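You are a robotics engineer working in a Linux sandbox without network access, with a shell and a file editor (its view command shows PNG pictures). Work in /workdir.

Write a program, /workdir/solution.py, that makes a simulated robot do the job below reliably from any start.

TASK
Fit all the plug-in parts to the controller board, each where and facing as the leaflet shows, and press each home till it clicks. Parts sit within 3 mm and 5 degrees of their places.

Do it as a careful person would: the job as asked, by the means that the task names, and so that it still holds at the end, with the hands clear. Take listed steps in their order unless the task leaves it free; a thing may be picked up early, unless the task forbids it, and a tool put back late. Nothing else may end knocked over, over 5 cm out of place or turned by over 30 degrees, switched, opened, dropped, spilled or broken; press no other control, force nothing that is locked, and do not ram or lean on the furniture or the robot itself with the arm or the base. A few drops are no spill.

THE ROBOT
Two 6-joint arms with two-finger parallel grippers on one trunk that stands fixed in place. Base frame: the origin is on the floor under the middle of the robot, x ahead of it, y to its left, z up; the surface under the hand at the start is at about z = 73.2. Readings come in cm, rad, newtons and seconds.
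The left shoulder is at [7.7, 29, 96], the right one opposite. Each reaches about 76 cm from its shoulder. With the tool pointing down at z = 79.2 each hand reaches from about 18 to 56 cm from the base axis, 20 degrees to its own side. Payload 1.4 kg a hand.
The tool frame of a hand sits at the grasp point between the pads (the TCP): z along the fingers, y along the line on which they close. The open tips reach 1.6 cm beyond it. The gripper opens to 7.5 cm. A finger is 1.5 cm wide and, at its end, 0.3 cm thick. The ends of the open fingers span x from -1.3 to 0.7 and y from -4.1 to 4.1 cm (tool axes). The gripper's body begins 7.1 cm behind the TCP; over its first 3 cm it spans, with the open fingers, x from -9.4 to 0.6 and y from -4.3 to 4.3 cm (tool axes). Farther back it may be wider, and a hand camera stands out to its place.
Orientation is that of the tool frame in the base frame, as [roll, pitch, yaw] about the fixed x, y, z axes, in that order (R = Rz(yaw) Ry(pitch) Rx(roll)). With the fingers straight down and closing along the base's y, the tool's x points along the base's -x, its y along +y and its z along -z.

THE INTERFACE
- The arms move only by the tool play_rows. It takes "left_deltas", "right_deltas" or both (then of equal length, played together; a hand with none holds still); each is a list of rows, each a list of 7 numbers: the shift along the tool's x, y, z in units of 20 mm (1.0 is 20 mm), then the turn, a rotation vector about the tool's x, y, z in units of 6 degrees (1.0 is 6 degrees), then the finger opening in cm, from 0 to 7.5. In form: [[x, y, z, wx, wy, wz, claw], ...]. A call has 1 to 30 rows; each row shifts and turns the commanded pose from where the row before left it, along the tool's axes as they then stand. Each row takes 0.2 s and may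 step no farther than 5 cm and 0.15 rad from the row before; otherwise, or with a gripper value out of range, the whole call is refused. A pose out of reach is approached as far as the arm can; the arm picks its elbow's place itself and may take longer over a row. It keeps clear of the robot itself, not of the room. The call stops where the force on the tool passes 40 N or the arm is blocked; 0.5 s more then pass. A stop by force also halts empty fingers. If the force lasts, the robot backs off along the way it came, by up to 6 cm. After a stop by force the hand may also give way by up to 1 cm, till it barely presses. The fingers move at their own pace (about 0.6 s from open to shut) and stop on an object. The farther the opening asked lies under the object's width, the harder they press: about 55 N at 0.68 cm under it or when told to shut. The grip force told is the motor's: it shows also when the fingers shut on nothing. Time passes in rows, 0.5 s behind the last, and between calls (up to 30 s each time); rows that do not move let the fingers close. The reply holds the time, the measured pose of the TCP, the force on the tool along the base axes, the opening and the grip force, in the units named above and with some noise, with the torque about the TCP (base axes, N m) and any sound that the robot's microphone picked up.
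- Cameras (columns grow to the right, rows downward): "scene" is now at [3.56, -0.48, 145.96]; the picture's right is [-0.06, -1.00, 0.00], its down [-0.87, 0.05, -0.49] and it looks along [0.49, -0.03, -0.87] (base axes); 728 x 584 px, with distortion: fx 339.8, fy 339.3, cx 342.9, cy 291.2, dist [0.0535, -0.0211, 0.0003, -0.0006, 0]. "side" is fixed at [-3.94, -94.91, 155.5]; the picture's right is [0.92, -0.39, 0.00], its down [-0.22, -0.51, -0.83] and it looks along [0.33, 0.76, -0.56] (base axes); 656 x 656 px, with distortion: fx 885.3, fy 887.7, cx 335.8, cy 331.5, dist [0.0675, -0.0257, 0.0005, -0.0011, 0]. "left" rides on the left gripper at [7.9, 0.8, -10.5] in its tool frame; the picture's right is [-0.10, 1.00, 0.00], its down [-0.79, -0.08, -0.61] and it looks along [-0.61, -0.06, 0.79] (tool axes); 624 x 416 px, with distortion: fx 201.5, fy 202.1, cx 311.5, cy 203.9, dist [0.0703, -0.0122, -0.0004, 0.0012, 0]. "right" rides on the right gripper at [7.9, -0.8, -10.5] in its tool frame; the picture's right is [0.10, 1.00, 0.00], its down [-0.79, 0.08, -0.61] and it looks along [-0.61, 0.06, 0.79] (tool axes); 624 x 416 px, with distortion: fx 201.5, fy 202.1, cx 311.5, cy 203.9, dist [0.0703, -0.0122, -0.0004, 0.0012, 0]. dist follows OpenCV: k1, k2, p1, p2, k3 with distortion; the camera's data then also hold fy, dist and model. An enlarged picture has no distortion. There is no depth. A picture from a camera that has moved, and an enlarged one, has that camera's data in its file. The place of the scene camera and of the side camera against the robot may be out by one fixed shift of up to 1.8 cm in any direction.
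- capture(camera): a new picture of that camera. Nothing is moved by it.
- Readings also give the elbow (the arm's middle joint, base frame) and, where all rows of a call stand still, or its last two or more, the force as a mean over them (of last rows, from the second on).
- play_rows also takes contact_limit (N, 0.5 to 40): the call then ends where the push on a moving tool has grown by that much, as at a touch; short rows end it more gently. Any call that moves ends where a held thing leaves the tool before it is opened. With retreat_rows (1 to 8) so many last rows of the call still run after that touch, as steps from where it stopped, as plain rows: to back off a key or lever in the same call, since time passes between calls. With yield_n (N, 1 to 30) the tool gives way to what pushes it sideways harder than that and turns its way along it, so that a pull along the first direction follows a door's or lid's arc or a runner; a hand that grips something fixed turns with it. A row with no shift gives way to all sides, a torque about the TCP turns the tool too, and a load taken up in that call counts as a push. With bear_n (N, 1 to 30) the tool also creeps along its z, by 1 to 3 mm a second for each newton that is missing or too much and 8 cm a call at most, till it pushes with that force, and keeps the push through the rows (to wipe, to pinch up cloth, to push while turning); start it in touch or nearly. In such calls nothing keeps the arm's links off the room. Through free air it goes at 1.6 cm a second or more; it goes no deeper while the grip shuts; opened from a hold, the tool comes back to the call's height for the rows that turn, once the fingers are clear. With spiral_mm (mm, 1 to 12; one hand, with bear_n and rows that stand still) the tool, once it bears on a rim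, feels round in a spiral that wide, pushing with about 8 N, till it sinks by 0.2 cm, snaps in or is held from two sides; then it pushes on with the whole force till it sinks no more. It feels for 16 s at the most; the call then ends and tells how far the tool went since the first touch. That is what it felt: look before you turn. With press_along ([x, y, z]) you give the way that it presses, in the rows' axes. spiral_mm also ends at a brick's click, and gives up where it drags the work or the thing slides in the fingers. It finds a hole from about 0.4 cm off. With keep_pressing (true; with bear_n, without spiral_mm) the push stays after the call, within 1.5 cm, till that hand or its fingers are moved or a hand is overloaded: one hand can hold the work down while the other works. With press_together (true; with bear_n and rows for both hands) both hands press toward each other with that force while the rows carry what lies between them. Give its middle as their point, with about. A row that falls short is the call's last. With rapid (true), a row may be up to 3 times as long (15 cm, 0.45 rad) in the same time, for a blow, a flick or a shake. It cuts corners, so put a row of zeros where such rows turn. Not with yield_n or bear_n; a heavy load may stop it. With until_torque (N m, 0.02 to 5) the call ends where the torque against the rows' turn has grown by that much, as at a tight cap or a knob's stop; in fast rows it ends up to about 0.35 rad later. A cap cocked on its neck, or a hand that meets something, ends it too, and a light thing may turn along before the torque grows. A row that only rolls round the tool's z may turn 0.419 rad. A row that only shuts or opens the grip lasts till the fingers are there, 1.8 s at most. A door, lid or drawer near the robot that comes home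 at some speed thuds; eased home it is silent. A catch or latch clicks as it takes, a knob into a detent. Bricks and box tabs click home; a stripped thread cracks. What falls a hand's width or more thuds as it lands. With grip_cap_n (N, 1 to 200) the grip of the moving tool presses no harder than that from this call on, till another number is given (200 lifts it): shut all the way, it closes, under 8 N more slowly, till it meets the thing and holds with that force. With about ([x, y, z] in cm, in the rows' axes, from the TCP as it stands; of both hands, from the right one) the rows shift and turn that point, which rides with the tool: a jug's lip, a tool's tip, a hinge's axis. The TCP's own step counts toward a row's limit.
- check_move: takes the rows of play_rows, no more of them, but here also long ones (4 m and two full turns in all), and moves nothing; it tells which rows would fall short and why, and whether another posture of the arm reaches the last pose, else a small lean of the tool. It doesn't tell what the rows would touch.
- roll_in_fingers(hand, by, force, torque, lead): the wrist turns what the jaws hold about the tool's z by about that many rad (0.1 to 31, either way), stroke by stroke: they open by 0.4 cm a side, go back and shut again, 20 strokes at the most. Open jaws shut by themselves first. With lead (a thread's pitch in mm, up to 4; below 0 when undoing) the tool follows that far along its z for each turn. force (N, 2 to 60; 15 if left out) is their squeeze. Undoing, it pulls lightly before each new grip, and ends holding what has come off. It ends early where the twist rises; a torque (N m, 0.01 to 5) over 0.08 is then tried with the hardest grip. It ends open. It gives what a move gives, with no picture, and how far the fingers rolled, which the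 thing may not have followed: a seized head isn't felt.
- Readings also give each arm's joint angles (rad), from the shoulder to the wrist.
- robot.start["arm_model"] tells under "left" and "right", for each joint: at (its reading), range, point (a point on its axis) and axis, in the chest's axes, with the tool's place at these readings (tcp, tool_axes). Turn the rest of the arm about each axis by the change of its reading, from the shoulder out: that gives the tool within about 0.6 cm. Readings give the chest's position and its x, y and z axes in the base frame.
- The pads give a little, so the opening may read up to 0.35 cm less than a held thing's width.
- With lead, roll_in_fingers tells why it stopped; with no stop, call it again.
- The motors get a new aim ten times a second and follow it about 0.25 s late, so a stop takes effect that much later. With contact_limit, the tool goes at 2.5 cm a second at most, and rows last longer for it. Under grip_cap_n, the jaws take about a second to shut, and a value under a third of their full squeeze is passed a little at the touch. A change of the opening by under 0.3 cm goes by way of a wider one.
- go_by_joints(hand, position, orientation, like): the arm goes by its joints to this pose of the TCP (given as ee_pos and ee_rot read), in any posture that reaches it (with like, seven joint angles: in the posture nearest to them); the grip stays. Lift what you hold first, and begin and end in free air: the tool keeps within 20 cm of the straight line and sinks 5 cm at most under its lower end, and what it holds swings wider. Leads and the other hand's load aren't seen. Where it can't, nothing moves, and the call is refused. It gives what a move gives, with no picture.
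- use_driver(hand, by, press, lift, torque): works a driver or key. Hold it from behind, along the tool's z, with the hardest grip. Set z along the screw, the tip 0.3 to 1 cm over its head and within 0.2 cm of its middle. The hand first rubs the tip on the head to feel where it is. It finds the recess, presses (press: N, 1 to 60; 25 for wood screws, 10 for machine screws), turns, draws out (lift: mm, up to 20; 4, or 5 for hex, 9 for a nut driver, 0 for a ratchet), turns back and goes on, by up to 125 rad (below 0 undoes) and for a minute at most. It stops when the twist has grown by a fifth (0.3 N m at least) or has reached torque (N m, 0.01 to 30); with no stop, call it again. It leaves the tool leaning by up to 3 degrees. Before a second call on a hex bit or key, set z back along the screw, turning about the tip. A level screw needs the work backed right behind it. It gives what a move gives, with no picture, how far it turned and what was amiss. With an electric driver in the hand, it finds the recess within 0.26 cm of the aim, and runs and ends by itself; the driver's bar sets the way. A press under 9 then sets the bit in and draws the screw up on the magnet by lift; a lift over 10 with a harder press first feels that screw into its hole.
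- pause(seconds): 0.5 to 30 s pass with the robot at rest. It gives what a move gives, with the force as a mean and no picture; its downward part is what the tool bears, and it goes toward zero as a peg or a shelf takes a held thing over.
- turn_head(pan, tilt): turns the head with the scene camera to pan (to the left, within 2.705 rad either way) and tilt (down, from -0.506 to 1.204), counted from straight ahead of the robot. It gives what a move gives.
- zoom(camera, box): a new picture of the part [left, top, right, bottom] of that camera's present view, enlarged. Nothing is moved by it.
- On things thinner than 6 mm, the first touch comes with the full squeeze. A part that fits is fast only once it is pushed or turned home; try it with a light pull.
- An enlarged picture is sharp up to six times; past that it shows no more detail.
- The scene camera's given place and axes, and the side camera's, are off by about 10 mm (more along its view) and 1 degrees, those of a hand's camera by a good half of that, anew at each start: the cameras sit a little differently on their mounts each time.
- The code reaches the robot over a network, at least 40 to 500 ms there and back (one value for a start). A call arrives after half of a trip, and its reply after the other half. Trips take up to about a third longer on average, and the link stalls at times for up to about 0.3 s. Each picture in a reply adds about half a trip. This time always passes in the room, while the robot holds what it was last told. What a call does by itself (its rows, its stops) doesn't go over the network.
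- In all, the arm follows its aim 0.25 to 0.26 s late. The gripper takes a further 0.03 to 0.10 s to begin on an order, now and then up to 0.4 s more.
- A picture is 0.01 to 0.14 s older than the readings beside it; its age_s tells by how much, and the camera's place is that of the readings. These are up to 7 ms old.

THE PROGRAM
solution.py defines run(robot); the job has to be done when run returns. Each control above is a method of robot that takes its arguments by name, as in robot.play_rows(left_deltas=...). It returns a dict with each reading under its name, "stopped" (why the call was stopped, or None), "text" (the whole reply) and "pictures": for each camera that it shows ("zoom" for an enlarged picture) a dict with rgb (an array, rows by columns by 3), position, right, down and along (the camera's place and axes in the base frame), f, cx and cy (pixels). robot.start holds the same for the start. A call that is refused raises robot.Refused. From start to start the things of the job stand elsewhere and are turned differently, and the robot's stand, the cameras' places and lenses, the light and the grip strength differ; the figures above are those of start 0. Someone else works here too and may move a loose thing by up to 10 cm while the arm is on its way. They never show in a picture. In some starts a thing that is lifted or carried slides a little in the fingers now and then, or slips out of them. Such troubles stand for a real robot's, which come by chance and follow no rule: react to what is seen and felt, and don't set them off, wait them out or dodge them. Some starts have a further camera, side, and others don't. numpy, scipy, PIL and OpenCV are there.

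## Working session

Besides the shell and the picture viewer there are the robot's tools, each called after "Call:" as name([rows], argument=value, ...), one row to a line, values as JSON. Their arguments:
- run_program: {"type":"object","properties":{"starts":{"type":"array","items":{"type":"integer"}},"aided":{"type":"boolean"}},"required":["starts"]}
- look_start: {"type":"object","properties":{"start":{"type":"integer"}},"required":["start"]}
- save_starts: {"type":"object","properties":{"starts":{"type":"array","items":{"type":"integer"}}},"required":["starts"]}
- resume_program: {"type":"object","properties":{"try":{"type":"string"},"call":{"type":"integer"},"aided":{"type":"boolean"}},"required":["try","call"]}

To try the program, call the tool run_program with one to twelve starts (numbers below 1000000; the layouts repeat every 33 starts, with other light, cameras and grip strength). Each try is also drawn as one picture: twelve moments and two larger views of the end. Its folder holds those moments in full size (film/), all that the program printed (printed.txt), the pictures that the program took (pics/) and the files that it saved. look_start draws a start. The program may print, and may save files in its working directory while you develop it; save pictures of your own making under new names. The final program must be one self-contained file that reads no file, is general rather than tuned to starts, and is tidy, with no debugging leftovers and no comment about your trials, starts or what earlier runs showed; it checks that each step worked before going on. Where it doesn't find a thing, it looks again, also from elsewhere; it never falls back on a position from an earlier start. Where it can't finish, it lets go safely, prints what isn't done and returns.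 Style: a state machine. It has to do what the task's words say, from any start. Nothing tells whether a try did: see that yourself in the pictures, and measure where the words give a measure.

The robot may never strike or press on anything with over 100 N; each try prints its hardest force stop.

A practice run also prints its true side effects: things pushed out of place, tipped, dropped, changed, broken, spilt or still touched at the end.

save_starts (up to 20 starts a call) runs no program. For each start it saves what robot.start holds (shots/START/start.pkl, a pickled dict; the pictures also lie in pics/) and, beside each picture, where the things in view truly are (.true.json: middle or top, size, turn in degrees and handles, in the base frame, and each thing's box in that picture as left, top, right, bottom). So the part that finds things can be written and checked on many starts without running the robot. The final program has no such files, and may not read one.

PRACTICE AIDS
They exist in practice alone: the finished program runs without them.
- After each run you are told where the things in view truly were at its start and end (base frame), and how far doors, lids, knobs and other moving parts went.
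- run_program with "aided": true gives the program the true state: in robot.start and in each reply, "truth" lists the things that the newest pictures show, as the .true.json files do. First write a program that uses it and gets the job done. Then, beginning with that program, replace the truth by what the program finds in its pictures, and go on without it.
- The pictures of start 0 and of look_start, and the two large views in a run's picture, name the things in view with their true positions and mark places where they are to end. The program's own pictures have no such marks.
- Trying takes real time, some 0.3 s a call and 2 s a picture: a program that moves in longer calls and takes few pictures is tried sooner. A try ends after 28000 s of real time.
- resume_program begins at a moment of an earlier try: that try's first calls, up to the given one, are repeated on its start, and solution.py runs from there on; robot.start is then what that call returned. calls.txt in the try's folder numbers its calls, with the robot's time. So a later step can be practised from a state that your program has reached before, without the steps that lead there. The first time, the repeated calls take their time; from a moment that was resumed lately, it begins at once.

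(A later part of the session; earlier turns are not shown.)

Call:
run_program(starts=[184,186,187,188,189,191,193,194])

```text
start 184: the program ran to its end; ended at 1419 s after 944 calls; force stops 0; side effects: none; picture: runs/046_start184/film.png
truly, at the start (base frame, cm): stepper driver middle [51.8, 39.5, 74.3], turned 48.0 degrees; stepper driver middle [38.0, 20.6, 74.3], turned -15.0 degrees; stepper driver middle [70.6, 37.3, 74.3], turned 18.0 degrees; stepper driver middle [32.9, 5.4, 74.3], turned 158.0 degrees; processor module middle [56.3, 8.5, 74.6], turned 179.0 degrees; relay middle [59.5, 14.9, 74.9], turned -101.0 degrees; memory card middle [54.8, 33.0, 75.0], turned -90.0 degrees; terminal plug middle [29.8, -19.0, 74.2], turned 168.0 degrees; terminal plug middle [36.4, -28.7, 74.2], turned 52.0 degrees; terminal plug middle [38.0, -22.0, 73.9], turned 114.0 degrees; flat fuse middle [52.5, -7.8, 73.4], turned 70.0 degrees; flat fuse middle [58.1, -0.1, 73.4], turned 55.0 degrees; fan bridge middle [58.4, -11.5, 75.2], turned -90.0 degrees; nozzle pack middle [47.5, 49.5, 74.1], turned -170.0 degrees; controller board leaflet middle [73.9, -1.4, 86.5], turned -88.0 degrees
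truly, at the end (base frame, cm): stepper driver middle [51.1, 5.5, 76.6], turned -90.0 degrees; stepper driver middle [51.1, 8.5, 76.6], turned -90.0 degrees; stepper driver middle [51.1, 2.5, 76.6], turned -89.0 degrees; stepper driver middle [51.1, -0.5, 76.6], turned -90.0 degrees; processor module middle [47.1, 9.0, 76.3], turned -90.0 degrees; relay middle [47.1, 3.2, 77.1], turned -91.0 degrees; memory card middle [47.1, -1.8, 76.8], turned -90.0 degrees; terminal plug middle [42.8, 10.6, 76.5], turned -89.0 degrees; terminal plug middle [42.7, 7.4, 76.6], turned -89.0 degrees; terminal plug middle [42.8, 4.5, 76.5], turned -89.0 degrees; flat fuse middle [42.9, 1.0, 76.4], turned -90.0 degrees; flat fuse middle [42.9, -2.4, 76.4], turned 90.0 degrees; fan bridge middle [51.1, 4.0, 77.6], turned -90.0 degrees; nozzle pack middle [47.5, 49.5, 74.1], turned -170.0 degrees; teal spares box right lid wing middle [36.8, 69.5, 73.3], turned to 0.0 degrees (shut 90.0, open 0.0); scrap tray middle [50.5, -46.0, 74.6], turned -90.0 degrees
truly, parts that move: teal spares box right lid wing turns from 90 (shut) to 0 (open) degrees: 0 at the start, 0 to 0 on the way, 0 at the end; teal spares box lid flap turns from 90 (shut) to 0 (open) degrees: 0 at the start, 0 to 0 on the way, 0 at the end; teal spares box lid turns from 90 (shut) to 0 (open) degrees: -0 at the start, -0 to -0 on the way, -0 at the end; teal spares box left lid wing turns from 90 (shut) to 0 (open) degrees: 0 at the start, 0 to 0 on the way, 0 at the end
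real 1475 cpu 192 sim 1419 calls 944 mem 470 fitted 13 ['383:green plug has slipped', '533:grey plug has slipped', "656:fingers don't get down beside red fuse", '731:red fuse has slipped']

start 186: the program ran to its end; ended at 1870 s after 1039 calls; force stops 2, the hardest at 40 N; side effects: none; picture: runs/046_start186/film.png
truly, at the start (base frame, cm): stepper driver middle [57.1, 0.9, 74.3], turned -39.0 degrees; stepper driver middle [37.9, 25.1, 74.3], turned 18.0 degrees; stepper driver middle [59.2, -5.5, 74.3], turned 126.0 degrees; stepper driver middle [37.3, 13.1, 74.3], turned -32.0 degrees; processor module middle [48.9, 29.4, 74.1], turned -17.0 degrees; relay middle [34.5, -6.8, 74.9], turned -115.0 degrees; memory card middle [54.8, 18.0, 75.0], turned -90.0 degrees; terminal plug middle [59.3, -10.6, 74.2], turned 137.0 degrees; terminal plug middle [41.7, 2.3, 74.2], turned -168.0 degrees; terminal plug middle [33.9, -48.9, 74.0], turned -117.0 degrees; flat fuse middle [57.8, -19.4, 73.4], turned 167.0 degrees; flat fuse middle [33.9, -18.7, 73.4], turned 105.0 degrees; fan bridge middle [36.0, -31.8, 75.2], turned 55.0 degrees; controller board leaflet middle [75.4, -15.1, 86.5], turned -83.0 degrees; scrap tray middle [50.5, -61.0, 74.6], turned -90.0 degrees; nozzle pack middle [47.5, 34.5, 74.1], turned -170.0 degrees
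truly, at the end (base frame, cm): stepper driver middle [51.1, -12.5, 76.6], turned -90.0 degrees; stepper driver middle [51.1, -6.5, 76.6], turned -91.0 degrees; stepper driver middle [51.1, -9.5, 76.6], turned -90.0 degrees; stepper driver middle [51.1, -15.5, 76.6], turned -90.0 degrees; processor module middle [47.1, -6.0, 76.3], turned -90.0 degrees; relay middle [47.1, -11.8, 77.1], turned -90.0 degrees; memory card middle [47.1, -16.8, 76.8], turned -90.0 degrees; terminal plug middle [42.7, -4.4, 76.5], turned -90.0 degrees; terminal plug middle [42.8, -7.6, 76.5], turned -91.0 degrees; terminal plug middle [42.7, -10.5, 76.5], turned -91.0 degrees; flat fuse middle [42.9, -14.0, 76.4], turned -90.0 degrees; flat fuse middle [42.9, -17.4, 76.4], turned 90.0 degrees; fan bridge middle [51.1, -11.0, 77.6], turned 90.0 degrees; teal spares box right lid wing middle [36.8, 54.5, 73.3], turned to 0.0 degrees (shut 90.0, open 0.0); teal spares box right back ear middle [35.7, 64.2, 73.3], turned to 0.0 degrees (shut 90.0, open 0.0); scrap tray middle [50.5, -61.0, 74.6], turned -90.0 degrees
truly, parts that move: teal spares box right lid wing turns from 90 (shut) to 0 (open) degrees: 0 at the start, 0 to 0 on the way, 0 at the end; teal spares box right back ear turns from 90 (shut) to 0 (open) degrees: 0 at the start, 0 to 0 on the way, 0 at the end; teal spares box lid flap turns from 90 (shut) to 0 (open) degrees: 0 at the start, 0 to 0 on the way, 0 at the end; teal spares box lid turns from 90 (shut) to 0 (open) degrees: -0 at the start, -0 to -0 on the way, -0 at the end; teal spares box left lid wing turns from 90 (shut) to 0 (open) degrees: 0 at the start, 0 to 0 on the way, 0 at the end
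real 2373 cpu 437 sim 1870 calls 1039 mem 472 fitted 13 ['47:blue driver has slipped', '329:relay has slipped', '502:green plug has slipped', "669:fingers don't get round grey plug", '694:fingers missed grey plug', "710:grey plug isn't where it was", "724:grey plug isn't where it was", "738:grey plug isn't where it was", "755:grey plug isn't where it was", "944:green fuse isn't in fingers as it should be", '946:green fuse has slipped']

start 187: the program ran to its end; ended at 2634 s after 1147 calls; force stops 0; side effects: none; picture: runs/046_start187/film.png
truly, at the start (base frame, cm): stepper driver middle [48.6, -12.0, 74.3], turned -67.0 degrees; stepper driver middle [49.1, 0.9, 74.3], turned 76.0 degrees; stepper driver middle [30.5, -17.7, 75.1], turned 129.0 degrees; stepper driver middle [26.6, 2.0, 74.3], turned 46.0 degrees; processor module middle [38.8, 1.7, 74.4], turned -142.0 degrees; relay middle [30.2, 29.3, 74.0], turned -17.0 degrees; memory card middle [44.8, 18.0, 75.0], turned -90.0 degrees; terminal plug middle [19.8, -22.7, 74.2], turned -12.0 degrees; terminal plug middle [30.8, -48.9, 73.8], turned -72.0 degrees; terminal plug middle [49.9, -7.3, 74.2], turned -67.0 degrees; flat fuse middle [27.2, -44.8, 73.4], turned 111.0 degrees; flat fuse middle [25.8, -36.8, 73.4], turned 141.0 degrees; fan bridge middle [42.5, -25.0, 75.2], turned 2.0 degrees; controller board leaflet middle [62.8, -4.9, 86.5], turned -90.0 degrees; nozzle pack middle [37.5, 34.5, 74.1], turned -170.0 degrees; teal spares box lid flap middle [37.0, 46.0, 73.3], turned to 0.0 degrees (shut 90.0, open 0.0)
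truly, at the end (base frame, cm): stepper driver middle [41.1, -6.5, 76.6], turned -90.0 degrees; stepper driver middle [41.1, -9.5, 76.6], turned -90.0 degrees; stepper driver middle [41.1, -12.5, 76.6], turned -91.0 degrees; stepper driver middle [41.1, -15.5, 76.6], turned -91.0 degrees; processor module middle [37.1, -6.0, 76.3], turned -90.0 degrees; relay middle [37.1, -11.8, 77.1], turned -90.0 degrees; memory card middle [35.4, -11.4, 76.8], turned -94.0 degrees; terminal plug middle [32.8, -4.4, 76.5], turned -90.0 degrees; terminal plug middle [32.7, -7.6, 76.5], turned -91.0 degrees; terminal plug middle [32.7, -10.5, 76.5], turned -90.0 degrees; flat fuse middle [32.9, -14.1, 76.4], turned -90.0 degrees; flat fuse middle [32.9, -17.4, 76.4], turned -90.0 degrees; fan bridge middle [41.1, -11.0, 77.6], turned 90.0 degrees; teal spares box right lid wing middle [26.8, 54.5, 73.3], turned to 0.0 degrees (shut 90.0, open 0.0); teal spares box lid flap middle [37.0, 46.0, 73.3], turned to 0.0 degrees (shut 90.0, open 0.0); teal spares box lid middle [37.0, 54.8, 73.3], turned to -0.0 degrees (shut 90.0, open 0.0)
truly, parts that move: teal spares box lid flap turns from 90 (shut) to 0 (open) degrees: 0 at the start, 0 to 0 on the way, 0 at the end; teal spares box right lid wing turns from 90 (shut) to 0 (open) degrees: 0 at the start, 0 to 0 on the way, 0 at the end; teal spares box lid turns from 90 (shut) to 0 (open) degrees: -0 at the start, -0 to -0 on the way, -0 at the end; teal spares box left lid wing turns from 90 (shut) to 0 (open) degrees: 0 at the start, 0 to 0 on the way, 0 at the end
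real 3934 cpu 1215 sim 2634 calls 1147 mem 469 fitted 12 ['93:fingers missed blue driver', '105:no way to pick up green plug', '143:fingers missed blue driver', '155:no way to pick up green plug', '349:card has slipped', "363:card isn't where it was", "377:card isn't where it was", '389:no way to pick up card', "400:card isn't where it was", "414:card isn't where it was", '426:no way to pick up card', "474:card isn't where it was", "488:card isn't where it was", "502:card isn't where it was", '5

start 188: the program ran to its end; ended at 1477 s after 989 calls; force stops 0; side effects: none; picture: runs/046_start188/film.png
truly, at the start (base frame, cm): stepper driver middle [51.8, 11.3, 74.3], turned 79.0 degrees; stepper driver middle [52.9, 16.6, 74.3], turned -156.0 degrees; stepper driver middle [39.3, 9.1, 75.1], turned 165.0 degrees; stepper driver middle [20.5, 7.5, 74.3], turned 97.0 degrees; processor module middle [35.5, 12.8, 74.4], turned -51.0 degrees; relay middle [20.4, -2.7, 74.9], turned 135.0 degrees; memory card middle [44.8, 28.0, 75.0], turned -90.0 degrees; terminal plug middle [22.5, -9.3, 74.2], turned 66.0 degrees; terminal plug middle [42.5, -38.8, 74.0], turned -107.0 degrees; terminal plug middle [52.2, -4.3, 74.2], turned 130.0 degrees; flat fuse middle [27.2, -12.8, 73.4], turned -124.0 degrees; flat fuse middle [39.3, -38.3, 73.9], turned 101.0 degrees; fan bridge middle [50.8, -33.4, 75.2], turned -76.0 degrees; nozzle pack middle [37.5, 44.5, 74.1], turned -170.0 degrees; controller board leaflet middle [66.7, 2.9, 86.5], turned -88.0 degrees; scrap tray middle [40.5, -51.0, 74.6], turned -90.0 degrees
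truly, at the end (base frame, cm): stepper driver middle [41.1, -2.5, 76.6], turned -89.0 degrees; stepper driver middle [41.1, 0.5, 76.6], turned -90.0 degrees; stepper driver middle [41.1, 3.5, 76.6], turned -91.0 degrees; stepper driver middle [41.1, -5.5, 76.6], turned -90.0 degrees; processor module middle [37.1, 4.0, 76.3], turned -90.0 degrees; relay middle [37.1, -1.8, 77.1], turned -90.0 degrees; memory card middle [37.1, -6.8, 76.8], turned -90.0 degrees; terminal plug middle [32.8, 5.6, 76.5], turned -90.0 degrees; terminal plug middle [32.8, 2.4, 76.5], turned -91.0 degrees; terminal plug middle [32.8, -0.5, 76.5], turned -90.0 degrees; flat fuse middle [32.9, -4.0, 76.4], turned -90.0 degrees; flat fuse middle [32.9, -7.4, 76.4], turned -90.0 degrees; fan bridge middle [41.1, -1.0, 77.6], turned 90.0 degrees; nozzle pack middle [37.5, 44.5, 74.1], turned -170.0 degrees; scrap tray middle [40.5, -51.0, 74.6], turned -90.0 degrees; teal spares box lid flap middle [37.0, 56.0, 73.3], turned to 0.0 degrees (shut 90.0, open 0.0)
truly, parts that move: teal spares box lid flap turns from 90 (shut) to 0 (open) degrees: 0 at the start, 0 to 0 on the way, 0 at the end; teal spares box right lid wing turns from 90 (shut) to 0 (open) degrees: 0 at the start, 0 to 0 on the way, 0 at the end
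real 1580 cpu 192 sim 1477 calls 989 mem 457 fitted 13 ["196:blue driver doesn't click", '578:green plug has slipped', '704:grey plug has slipped', '821:red fuse has slipped']

start 189: the program ran to its end; ended at 3033 s after 1481 calls; force stops 0; side effects: none; picture: runs/046_start189/film.png
truly, at the start (base frame, cm): stepper driver middle [53.5, 2.4, 74.3], turned -103.0 degrees; stepper driver middle [39.6, -9.8, 75.4], turned 8.0 degrees; stepper driver middle [27.0, -2.6, 74.3], turned 85.0 degrees; stepper driver middle [53.2, -3.6, 74.3], turned -112.0 degrees; processor module middle [31.7, 11.7, 74.1], turned -148.0 degrees; relay middle [28.0, 25.4, 74.9], turned 115.0 degrees; memory card middle [49.8, 28.0, 75.0], turned -90.0 degrees; terminal plug middle [64.0, -24.7, 74.2], turned 95.0 degrees; terminal plug middle [27.6, -11.9, 74.2], turned -20.0 degrees; terminal plug middle [29.9, -7.4, 74.2], turned 68.0 degrees; flat fuse middle [53.7, -37.9, 73.4], turned 86.0 degrees; flat fuse middle [51.0, -8.6, 73.8], turned -6.0 degrees; fan bridge middle [35.6, -40.8, 75.2], turned -179.0 degrees; scrap tray middle [45.5, -51.0, 74.6], turned -90.0 degrees; controller board leaflet middle [69.1, 9.5, 86.5], turned -86.0 degrees; nozzle pack middle [42.5, 44.5, 74.1], turned -170.0 degrees
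truly, at the end (base frame, cm): stepper driver middle [46.1, 3.5, 76.6], turned -90.0 degrees; stepper driver middle [46.1, -2.5, 76.6], turned -90.0 degrees; stepper driver middle [46.1, 0.5, 76.6], turned -90.0 degrees; stepper driver middle [46.1, -5.5, 76.6], turned -90.0 degrees; processor module middle [42.1, 4.0, 76.3], turned -91.0 degrees; relay middle [42.1, -1.8, 77.1], turned -91.0 degrees; memory card middle [39.7, 2.5, 75.3], turned 4.0 degrees; terminal plug middle [37.8, 5.6, 76.5], turned -91.0 degrees; terminal plug middle [37.8, 2.4, 76.5], turned -90.0 degrees; terminal plug middle [37.8, -0.5, 76.5], turned -91.0 degrees; flat fuse middle [37.9, -4.0, 76.4], turned -90.0 degrees; flat fuse middle [28.5, -5.2, 73.4], turned 178.0 degrees; fan bridge middle [35.6, -40.8, 75.2], turned -179.0 degrees; scrap tray middle [45.5, -51.0, 74.6], turned -90.0 degrees; controller board leaflet middle [69.1, 9.5, 86.5], turned -86.0 degrees
truly, parts that move: teal spares box right lid wing turns from 90 (shut) to 0 (open) degrees: 0 at the start, 0 to 0 on the way, 0 at the end; teal spares box lid flap turns from 90 (shut) to 0 (open) degrees: 0 at the start, 0 to 0 on the way, 0 at the end
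real 3954 cpu 1001 sim 3032 calls 1481 mem 462 fitted 10 ['48:blue driver has slipped', '232:processor has slipped', '357:card has slipped', "374:card isn't where it was", '396:no steady view of card', "412:card isn't where it was", "430:card isn't where it was", '442:no way to pick up card', '451:no way to pick up card', '504:no steady view of card', "521:card isn't where it was", '542:fingers missed card', "573:fingers don't get down beside card", '618:fingers missed card', '663:fingers missed

start 191: the program ran to its end; ended at 3001 s after 980 calls; force stops 0; side effects: cb driver4 on the floor; cb plug4 is still touched; picture: runs/046_start191/film.png
truly, at the start (base frame, cm): stepper driver middle [32.1, 35.7, 74.3], turned 89.0 degrees; stepper driver middle [50.6, -1.3, 74.3], turned 131.0 degrees; stepper driver middle [49.5, 6.5, 74.3], turned -107.0 degrees; stepper driver middle [22.4, -2.1, 74.3], turned 5.0 degrees; processor module middle [19.6, 31.0, 74.1], turned -124.0 degrees; relay middle [24.2, 22.2, 74.9], turned -58.0 degrees; memory card middle [44.8, 23.0, 75.0], turned -90.0 degrees; terminal plug middle [39.0, -21.0, 73.9], turned 87.0 degrees; terminal plug middle [20.3, -10.4, 74.2], turned 132.0 degrees; terminal plug middle [50.8, -16.8, 74.2], turned -46.0 degrees; flat fuse middle [49.1, -10.1, 73.4], turned 72.0 degrees; flat fuse middle [44.7, -5.4, 74.2], turned 65.0 degrees; fan bridge middle [48.1, -40.0, 75.2], turned -107.0 degrees; nozzle pack middle [37.5, 39.5, 74.1], turned -170.0 degrees; controller board leaflet middle [65.1, -5.3, 86.5], turned -84.0 degrees
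truly, at the end (base frame, cm): stepper driver middle [41.1, -7.5, 76.6], turned -90.0 degrees; stepper driver middle [41.1, -4.5, 76.6], turned -91.0 degrees; stepper driver middle [41.1, -1.5, 76.5], turned -90.0 degrees; stepper driver middle [70.5, 65.6, 1.4], turned 70.0 degrees; processor module middle [37.1, -1.0, 76.4], turned -90.0 degrees; relay middle [37.1, -6.8, 77.1], turned -90.0 degrees; memory card middle [37.1, -11.8, 76.8], turned -90.0 degrees; terminal plug middle [25.7, 8.0, 74.0], turned 86.0 degrees; terminal plug middle [20.3, -10.4, 74.2], turned 132.0 degrees; terminal plug middle [50.8, -16.8, 74.2], turned -46.0 degrees; flat fuse middle [49.1, -10.1, 73.4], turned 72.0 degrees; flat fuse middle [25.4, -7.3, 73.4], turned 1.0 degrees; fan bridge middle [48.1, -40.0, 75.2], turned -107.0 degrees; teal spares box right lid wing middle [26.8, 59.5, 73.3], turned to 0.0 degrees (shut 90.0, open 0.0); teal spares box lid flap middle [37.0, 51.0, 73.3], turned to 0.0 degrees (shut 90.0, open 0.0); nozzle pack middle [37.5, 39.5, 74.1], turned -170.0 degrees
truly, parts that move: teal spares box lid flap turns from 90 (shut) to 0 (open) degrees: 0 at the start, 0 to 0 on the way, 0 at the end; teal spares box lid turns from 90 (shut) to 0 (open) degrees: -0 at the start, -0 to -0 on the way, -0 at the end; teal spares box right lid wing turns from 90 (shut) to 0 (open) degrees: 0 at the start, 0 to 0 on the way, 0 at the end; teal spares box left lid wing turns from 90 (shut) to 0 (open) degrees: 0 at the start, 0 to 0 on the way, 0 at the end
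real 4278 cpu 1528 sim 3001 calls 980 mem 482 fitted 6 ["59:fingers don't get down beside green fuse", '234:blue driver has slipped', '303:purple driver has slipped']

start 193: the program ran to its end; ended at 2393 s after 1212 calls; force stops 0; side effects: none; picture: runs/046_start193/film.png
truly, at the start (base frame, cm): stepper driver middle [39.6, 3.0, 75.3], turned 167.0 degrees; stepper driver middle [39.2, 40.9, 74.3], turned -44.0 degrees; stepper driver middle [37.0, 8.5, 75.3], turned -175.0 degrees; stepper driver middle [68.4, 25.9, 74.3], turned -115.0 degrees; processor module middle [47.7, 40.6, 74.1], turned 24.0 degrees; relay middle [54.6, 18.5, 74.9], turned 131.0 degrees; memory card middle [49.8, 33.0, 75.0], turned -90.0 degrees; terminal plug middle [29.7, -31.3, 74.2], turned -17.0 degrees; terminal plug middle [55.8, -7.4, 74.2], turned -118.0 degrees; terminal plug middle [23.2, -8.2, 74.2], turned 34.0 degrees; flat fuse middle [55.0, 5.5, 73.4], turned 74.0 degrees; flat fuse middle [34.3, -8.8, 73.4], turned 145.0 degrees; fan bridge middle [49.1, -21.0, 75.8], turned -90.0 degrees; nozzle pack middle [42.5, 49.5, 74.1], turned -170.0 degrees; teal spares box lid flap middle [42.0, 61.0, 73.3], turned to 0.0 degrees (shut 90.0, open 0.0)
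truly, at the end (base frame, cm): stepper driver middle [46.1, 5.5, 76.6], turned -91.0 degrees; stepper driver middle [46.1, 8.5, 76.6], turned -90.0 degrees; stepper driver middle [46.1, 2.5, 76.6], turned -90.0 degrees; stepper driver middle [46.1, -0.5, 76.6], turned -90.0 degrees; processor module middle [42.1, 9.0, 76.3], turned -90.0 degrees; relay middle [42.1, 3.2, 77.1], turned -90.0 degrees; memory card middle [42.1, -1.8, 76.8], turned -90.0 degrees; terminal plug middle [37.8, 10.6, 76.5], turned -90.0 degrees; terminal plug middle [37.8, 7.4, 76.5], turned -92.0 degrees; terminal plug middle [37.7, 4.5, 76.5], turned -90.0 degrees; flat fuse middle [43.9, 5.3, 75.4], turned -89.0 degrees; flat fuse middle [37.9, -2.4, 76.4], turned 90.0 degrees; fan bridge middle [46.1, 4.0, 77.6], turned -90.0 degrees; nozzle pack middle [42.5, 49.5, 74.1], turned -170.0 degrees; teal spares box lid flap middle [42.0, 61.0, 73.3], turned to 0.0 degrees (shut 90.0, open 0.0); scrap tray middle [45.5, -46.0, 74.6], turned -90.0 degrees
truly, parts that move: teal spares box lid flap turns from 90 (shut) to 0 (open) degrees: 0 at the start, 0 to 0 on the way, 0 at the end; teal spares box right lid wing turns from 90 (shut) to 0 (open) degrees: 0 at the start, 0 to 0 on the way, 0 at the end; teal spares box lid turns from 90 (shut) to 0 (open) degrees: -0 at the start, -0 to -0 on the way, -0 at the end; teal spares box left lid wing turns from 90 (shut) to 0 (open) degrees: 0 at the start, 0 to 0 on the way, 0 at the end
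real 3104 cpu 717 sim 2393 calls 1212 mem 464 fitted 12 ['154:blue driver has slipped', "212:blue driver isn't where it was", '240:blue driver has slipped', '758:red fuse has slipped', "772:red fuse isn't where it was", "786:red fuse isn't where it was", "800:red fuse isn't where it was", "814:red fuse isn't where it was", "875:red fuse isn't where it was", "889:red fuse isn't where it was", "903:red fuse isn't where it was", "917:red fuse isn't where it was", "978:red fuse isn't where it was",

start 194: the program ran to its end; ended at 1777 s after 1091 calls; force stops 0; side effects: none; picture: runs/046_start194/film.png
truly, at the start (base frame, cm): stepper driver middle [22.9, 9.7, 74.3], turned -123.0 degrees; stepper driver middle [48.7, 29.0, 74.3], turned -55.0 degrees; stepper driver middle [30.4, 11.2, 74.3], turned 122.0 degrees; stepper driver middle [48.7, 19.1, 74.3], turned 104.0 degrees; processor module middle [21.9, 31.6, 74.1], turned -149.0 degrees; relay middle [49.7, 36.5, 74.0], turned 81.0 degrees; memory card middle [44.8, 28.0, 75.0], turned -90.0 degrees; terminal plug middle [32.0, -36.0, 73.9], turned 104.0 degrees; terminal plug middle [56.8, -26.2, 74.2], turned -48.0 degrees; terminal plug middle [42.9, -14.6, 74.2], turned 23.0 degrees; flat fuse middle [49.0, 6.1, 73.4], turned -68.0 degrees; flat fuse middle [49.9, -33.5, 73.4], turned -78.0 degrees; fan bridge middle [29.1, -8.3, 75.2], turned -70.0 degrees; nozzle pack middle [37.5, 44.5, 74.1], turned -170.0 degrees; controller board leaflet middle [62.7, -0.6, 86.5], turned -86.0 degrees; teal spares box lid flap middle [37.0, 56.0, 73.3], turned to 0.0 degrees (shut 90.0, open 0.0)
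truly, at the end (base frame, cm): stepper driver middle [41.1, -2.5, 76.6], turned -90.0 degrees; stepper driver middle [41.1, 3.5, 76.6], turned -90.0 degrees; stepper driver middle [41.1, 0.5, 76.6], turned -90.0 degrees; stepper driver middle [41.1, -5.5, 76.6], turned -90.0 degrees; processor module middle [37.1, 4.0, 76.3], turned -90.0 degrees; relay middle [37.1, -1.8, 77.1], turned -90.0 degrees; memory card middle [37.1, -6.8, 76.8], turned -90.0 degrees; terminal plug middle [32.7, 5.6, 76.5], turned -90.0 degrees; terminal plug middle [32.8, 2.4, 76.5], turned -90.0 degrees; terminal plug middle [32.8, -0.5, 76.5], turned -89.0 degrees; flat fuse middle [32.9, -4.0, 76.4], turned -90.0 degrees; flat fuse middle [32.9, -7.4, 76.4], turned 90.0 degrees; fan bridge middle [41.1, -1.0, 77.6], turned -90.0 degrees; nozzle pack middle [37.5, 44.5, 74.1], turned -170.0 degrees; scrap tray middle [40.5, -51.0, 74.6], turned -90.0 degrees; teal spares box lid flap middle [37.0, 56.0, 73.3], turned to 0.0 degrees (shut 90.0, open 0.0)
truly, parts that move: teal spares box lid flap turns from 90 (shut) to 0 (open) degrees: 0 at the start, 0 to 0 on the way, 0 at the end; teal spares box right lid wing turns from 90 (shut) to 0 (open) degrees: 0 at the start, 0 to 0 on the way, 0 at the end
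real 1864 cpu 275 sim 1777 calls 1091 mem 466 fitted 13 ['169:purple driver has slipped', '307:relay has slipped', '689:grey plug has slipped', "713:fingers don't get round grey plug", "741:fingers don't get round grey plug", '762:fingers missed grey plug', '872:red fuse is out of reach this way']
```

```bash
cd /workdir; ls; ls src; wc -l src/*.py; cat solution.py | head -30; ls runs | tail -20
```

```text
build.py
crop.py
dump.py
f1.py
k1.py
k2.py
k3.py
k4.py
kin_test.py
lg.sh
loc.py
ls.sh
mb.py
mb2.py
mh.py
mkdev.sh
mont.py
mp.py
pics
pics.py
runs
shots
solution.py
src
start0
stats.py
t1.py
t2.py
t3.py
t4.py
t5.py
t6.py
tmp
tr.py
view.py
__pycache__
arms.py
dev.py
devlib.py
devs.py
exp2.py
explib.py
finder.py
geom.py
job.py
moves.py
plan.py
scene.py
things.py
vision.py
   359 src/arms.py
   118 src/dev.py
    59 src/devlib.py
    18 src/devs.py
    55 src/exp2.py
    46 src/explib.py
   323 src/finder.py
   179 src/geom.py
   614 src/job.py
   345 src/moves.py
   451 src/plan.py
   189 src/scene.py
   248 src/things.py
   306 src/vision.py
  3310 total
import sys
sys.path.insert(0,'/workdir/src')
import dev
def run(robot):
    dev.main(robot,limit=3000,drops=3)
045_start133
045_start137
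045_start138
045_start139
045_start141
045_start142
045_start143
045_start144
045_start145
045_start147
045_start149
045_start150
046_start184
046_start186
046_start187
046_start188
046_start189
046_start191
046_start193
046_start194
```

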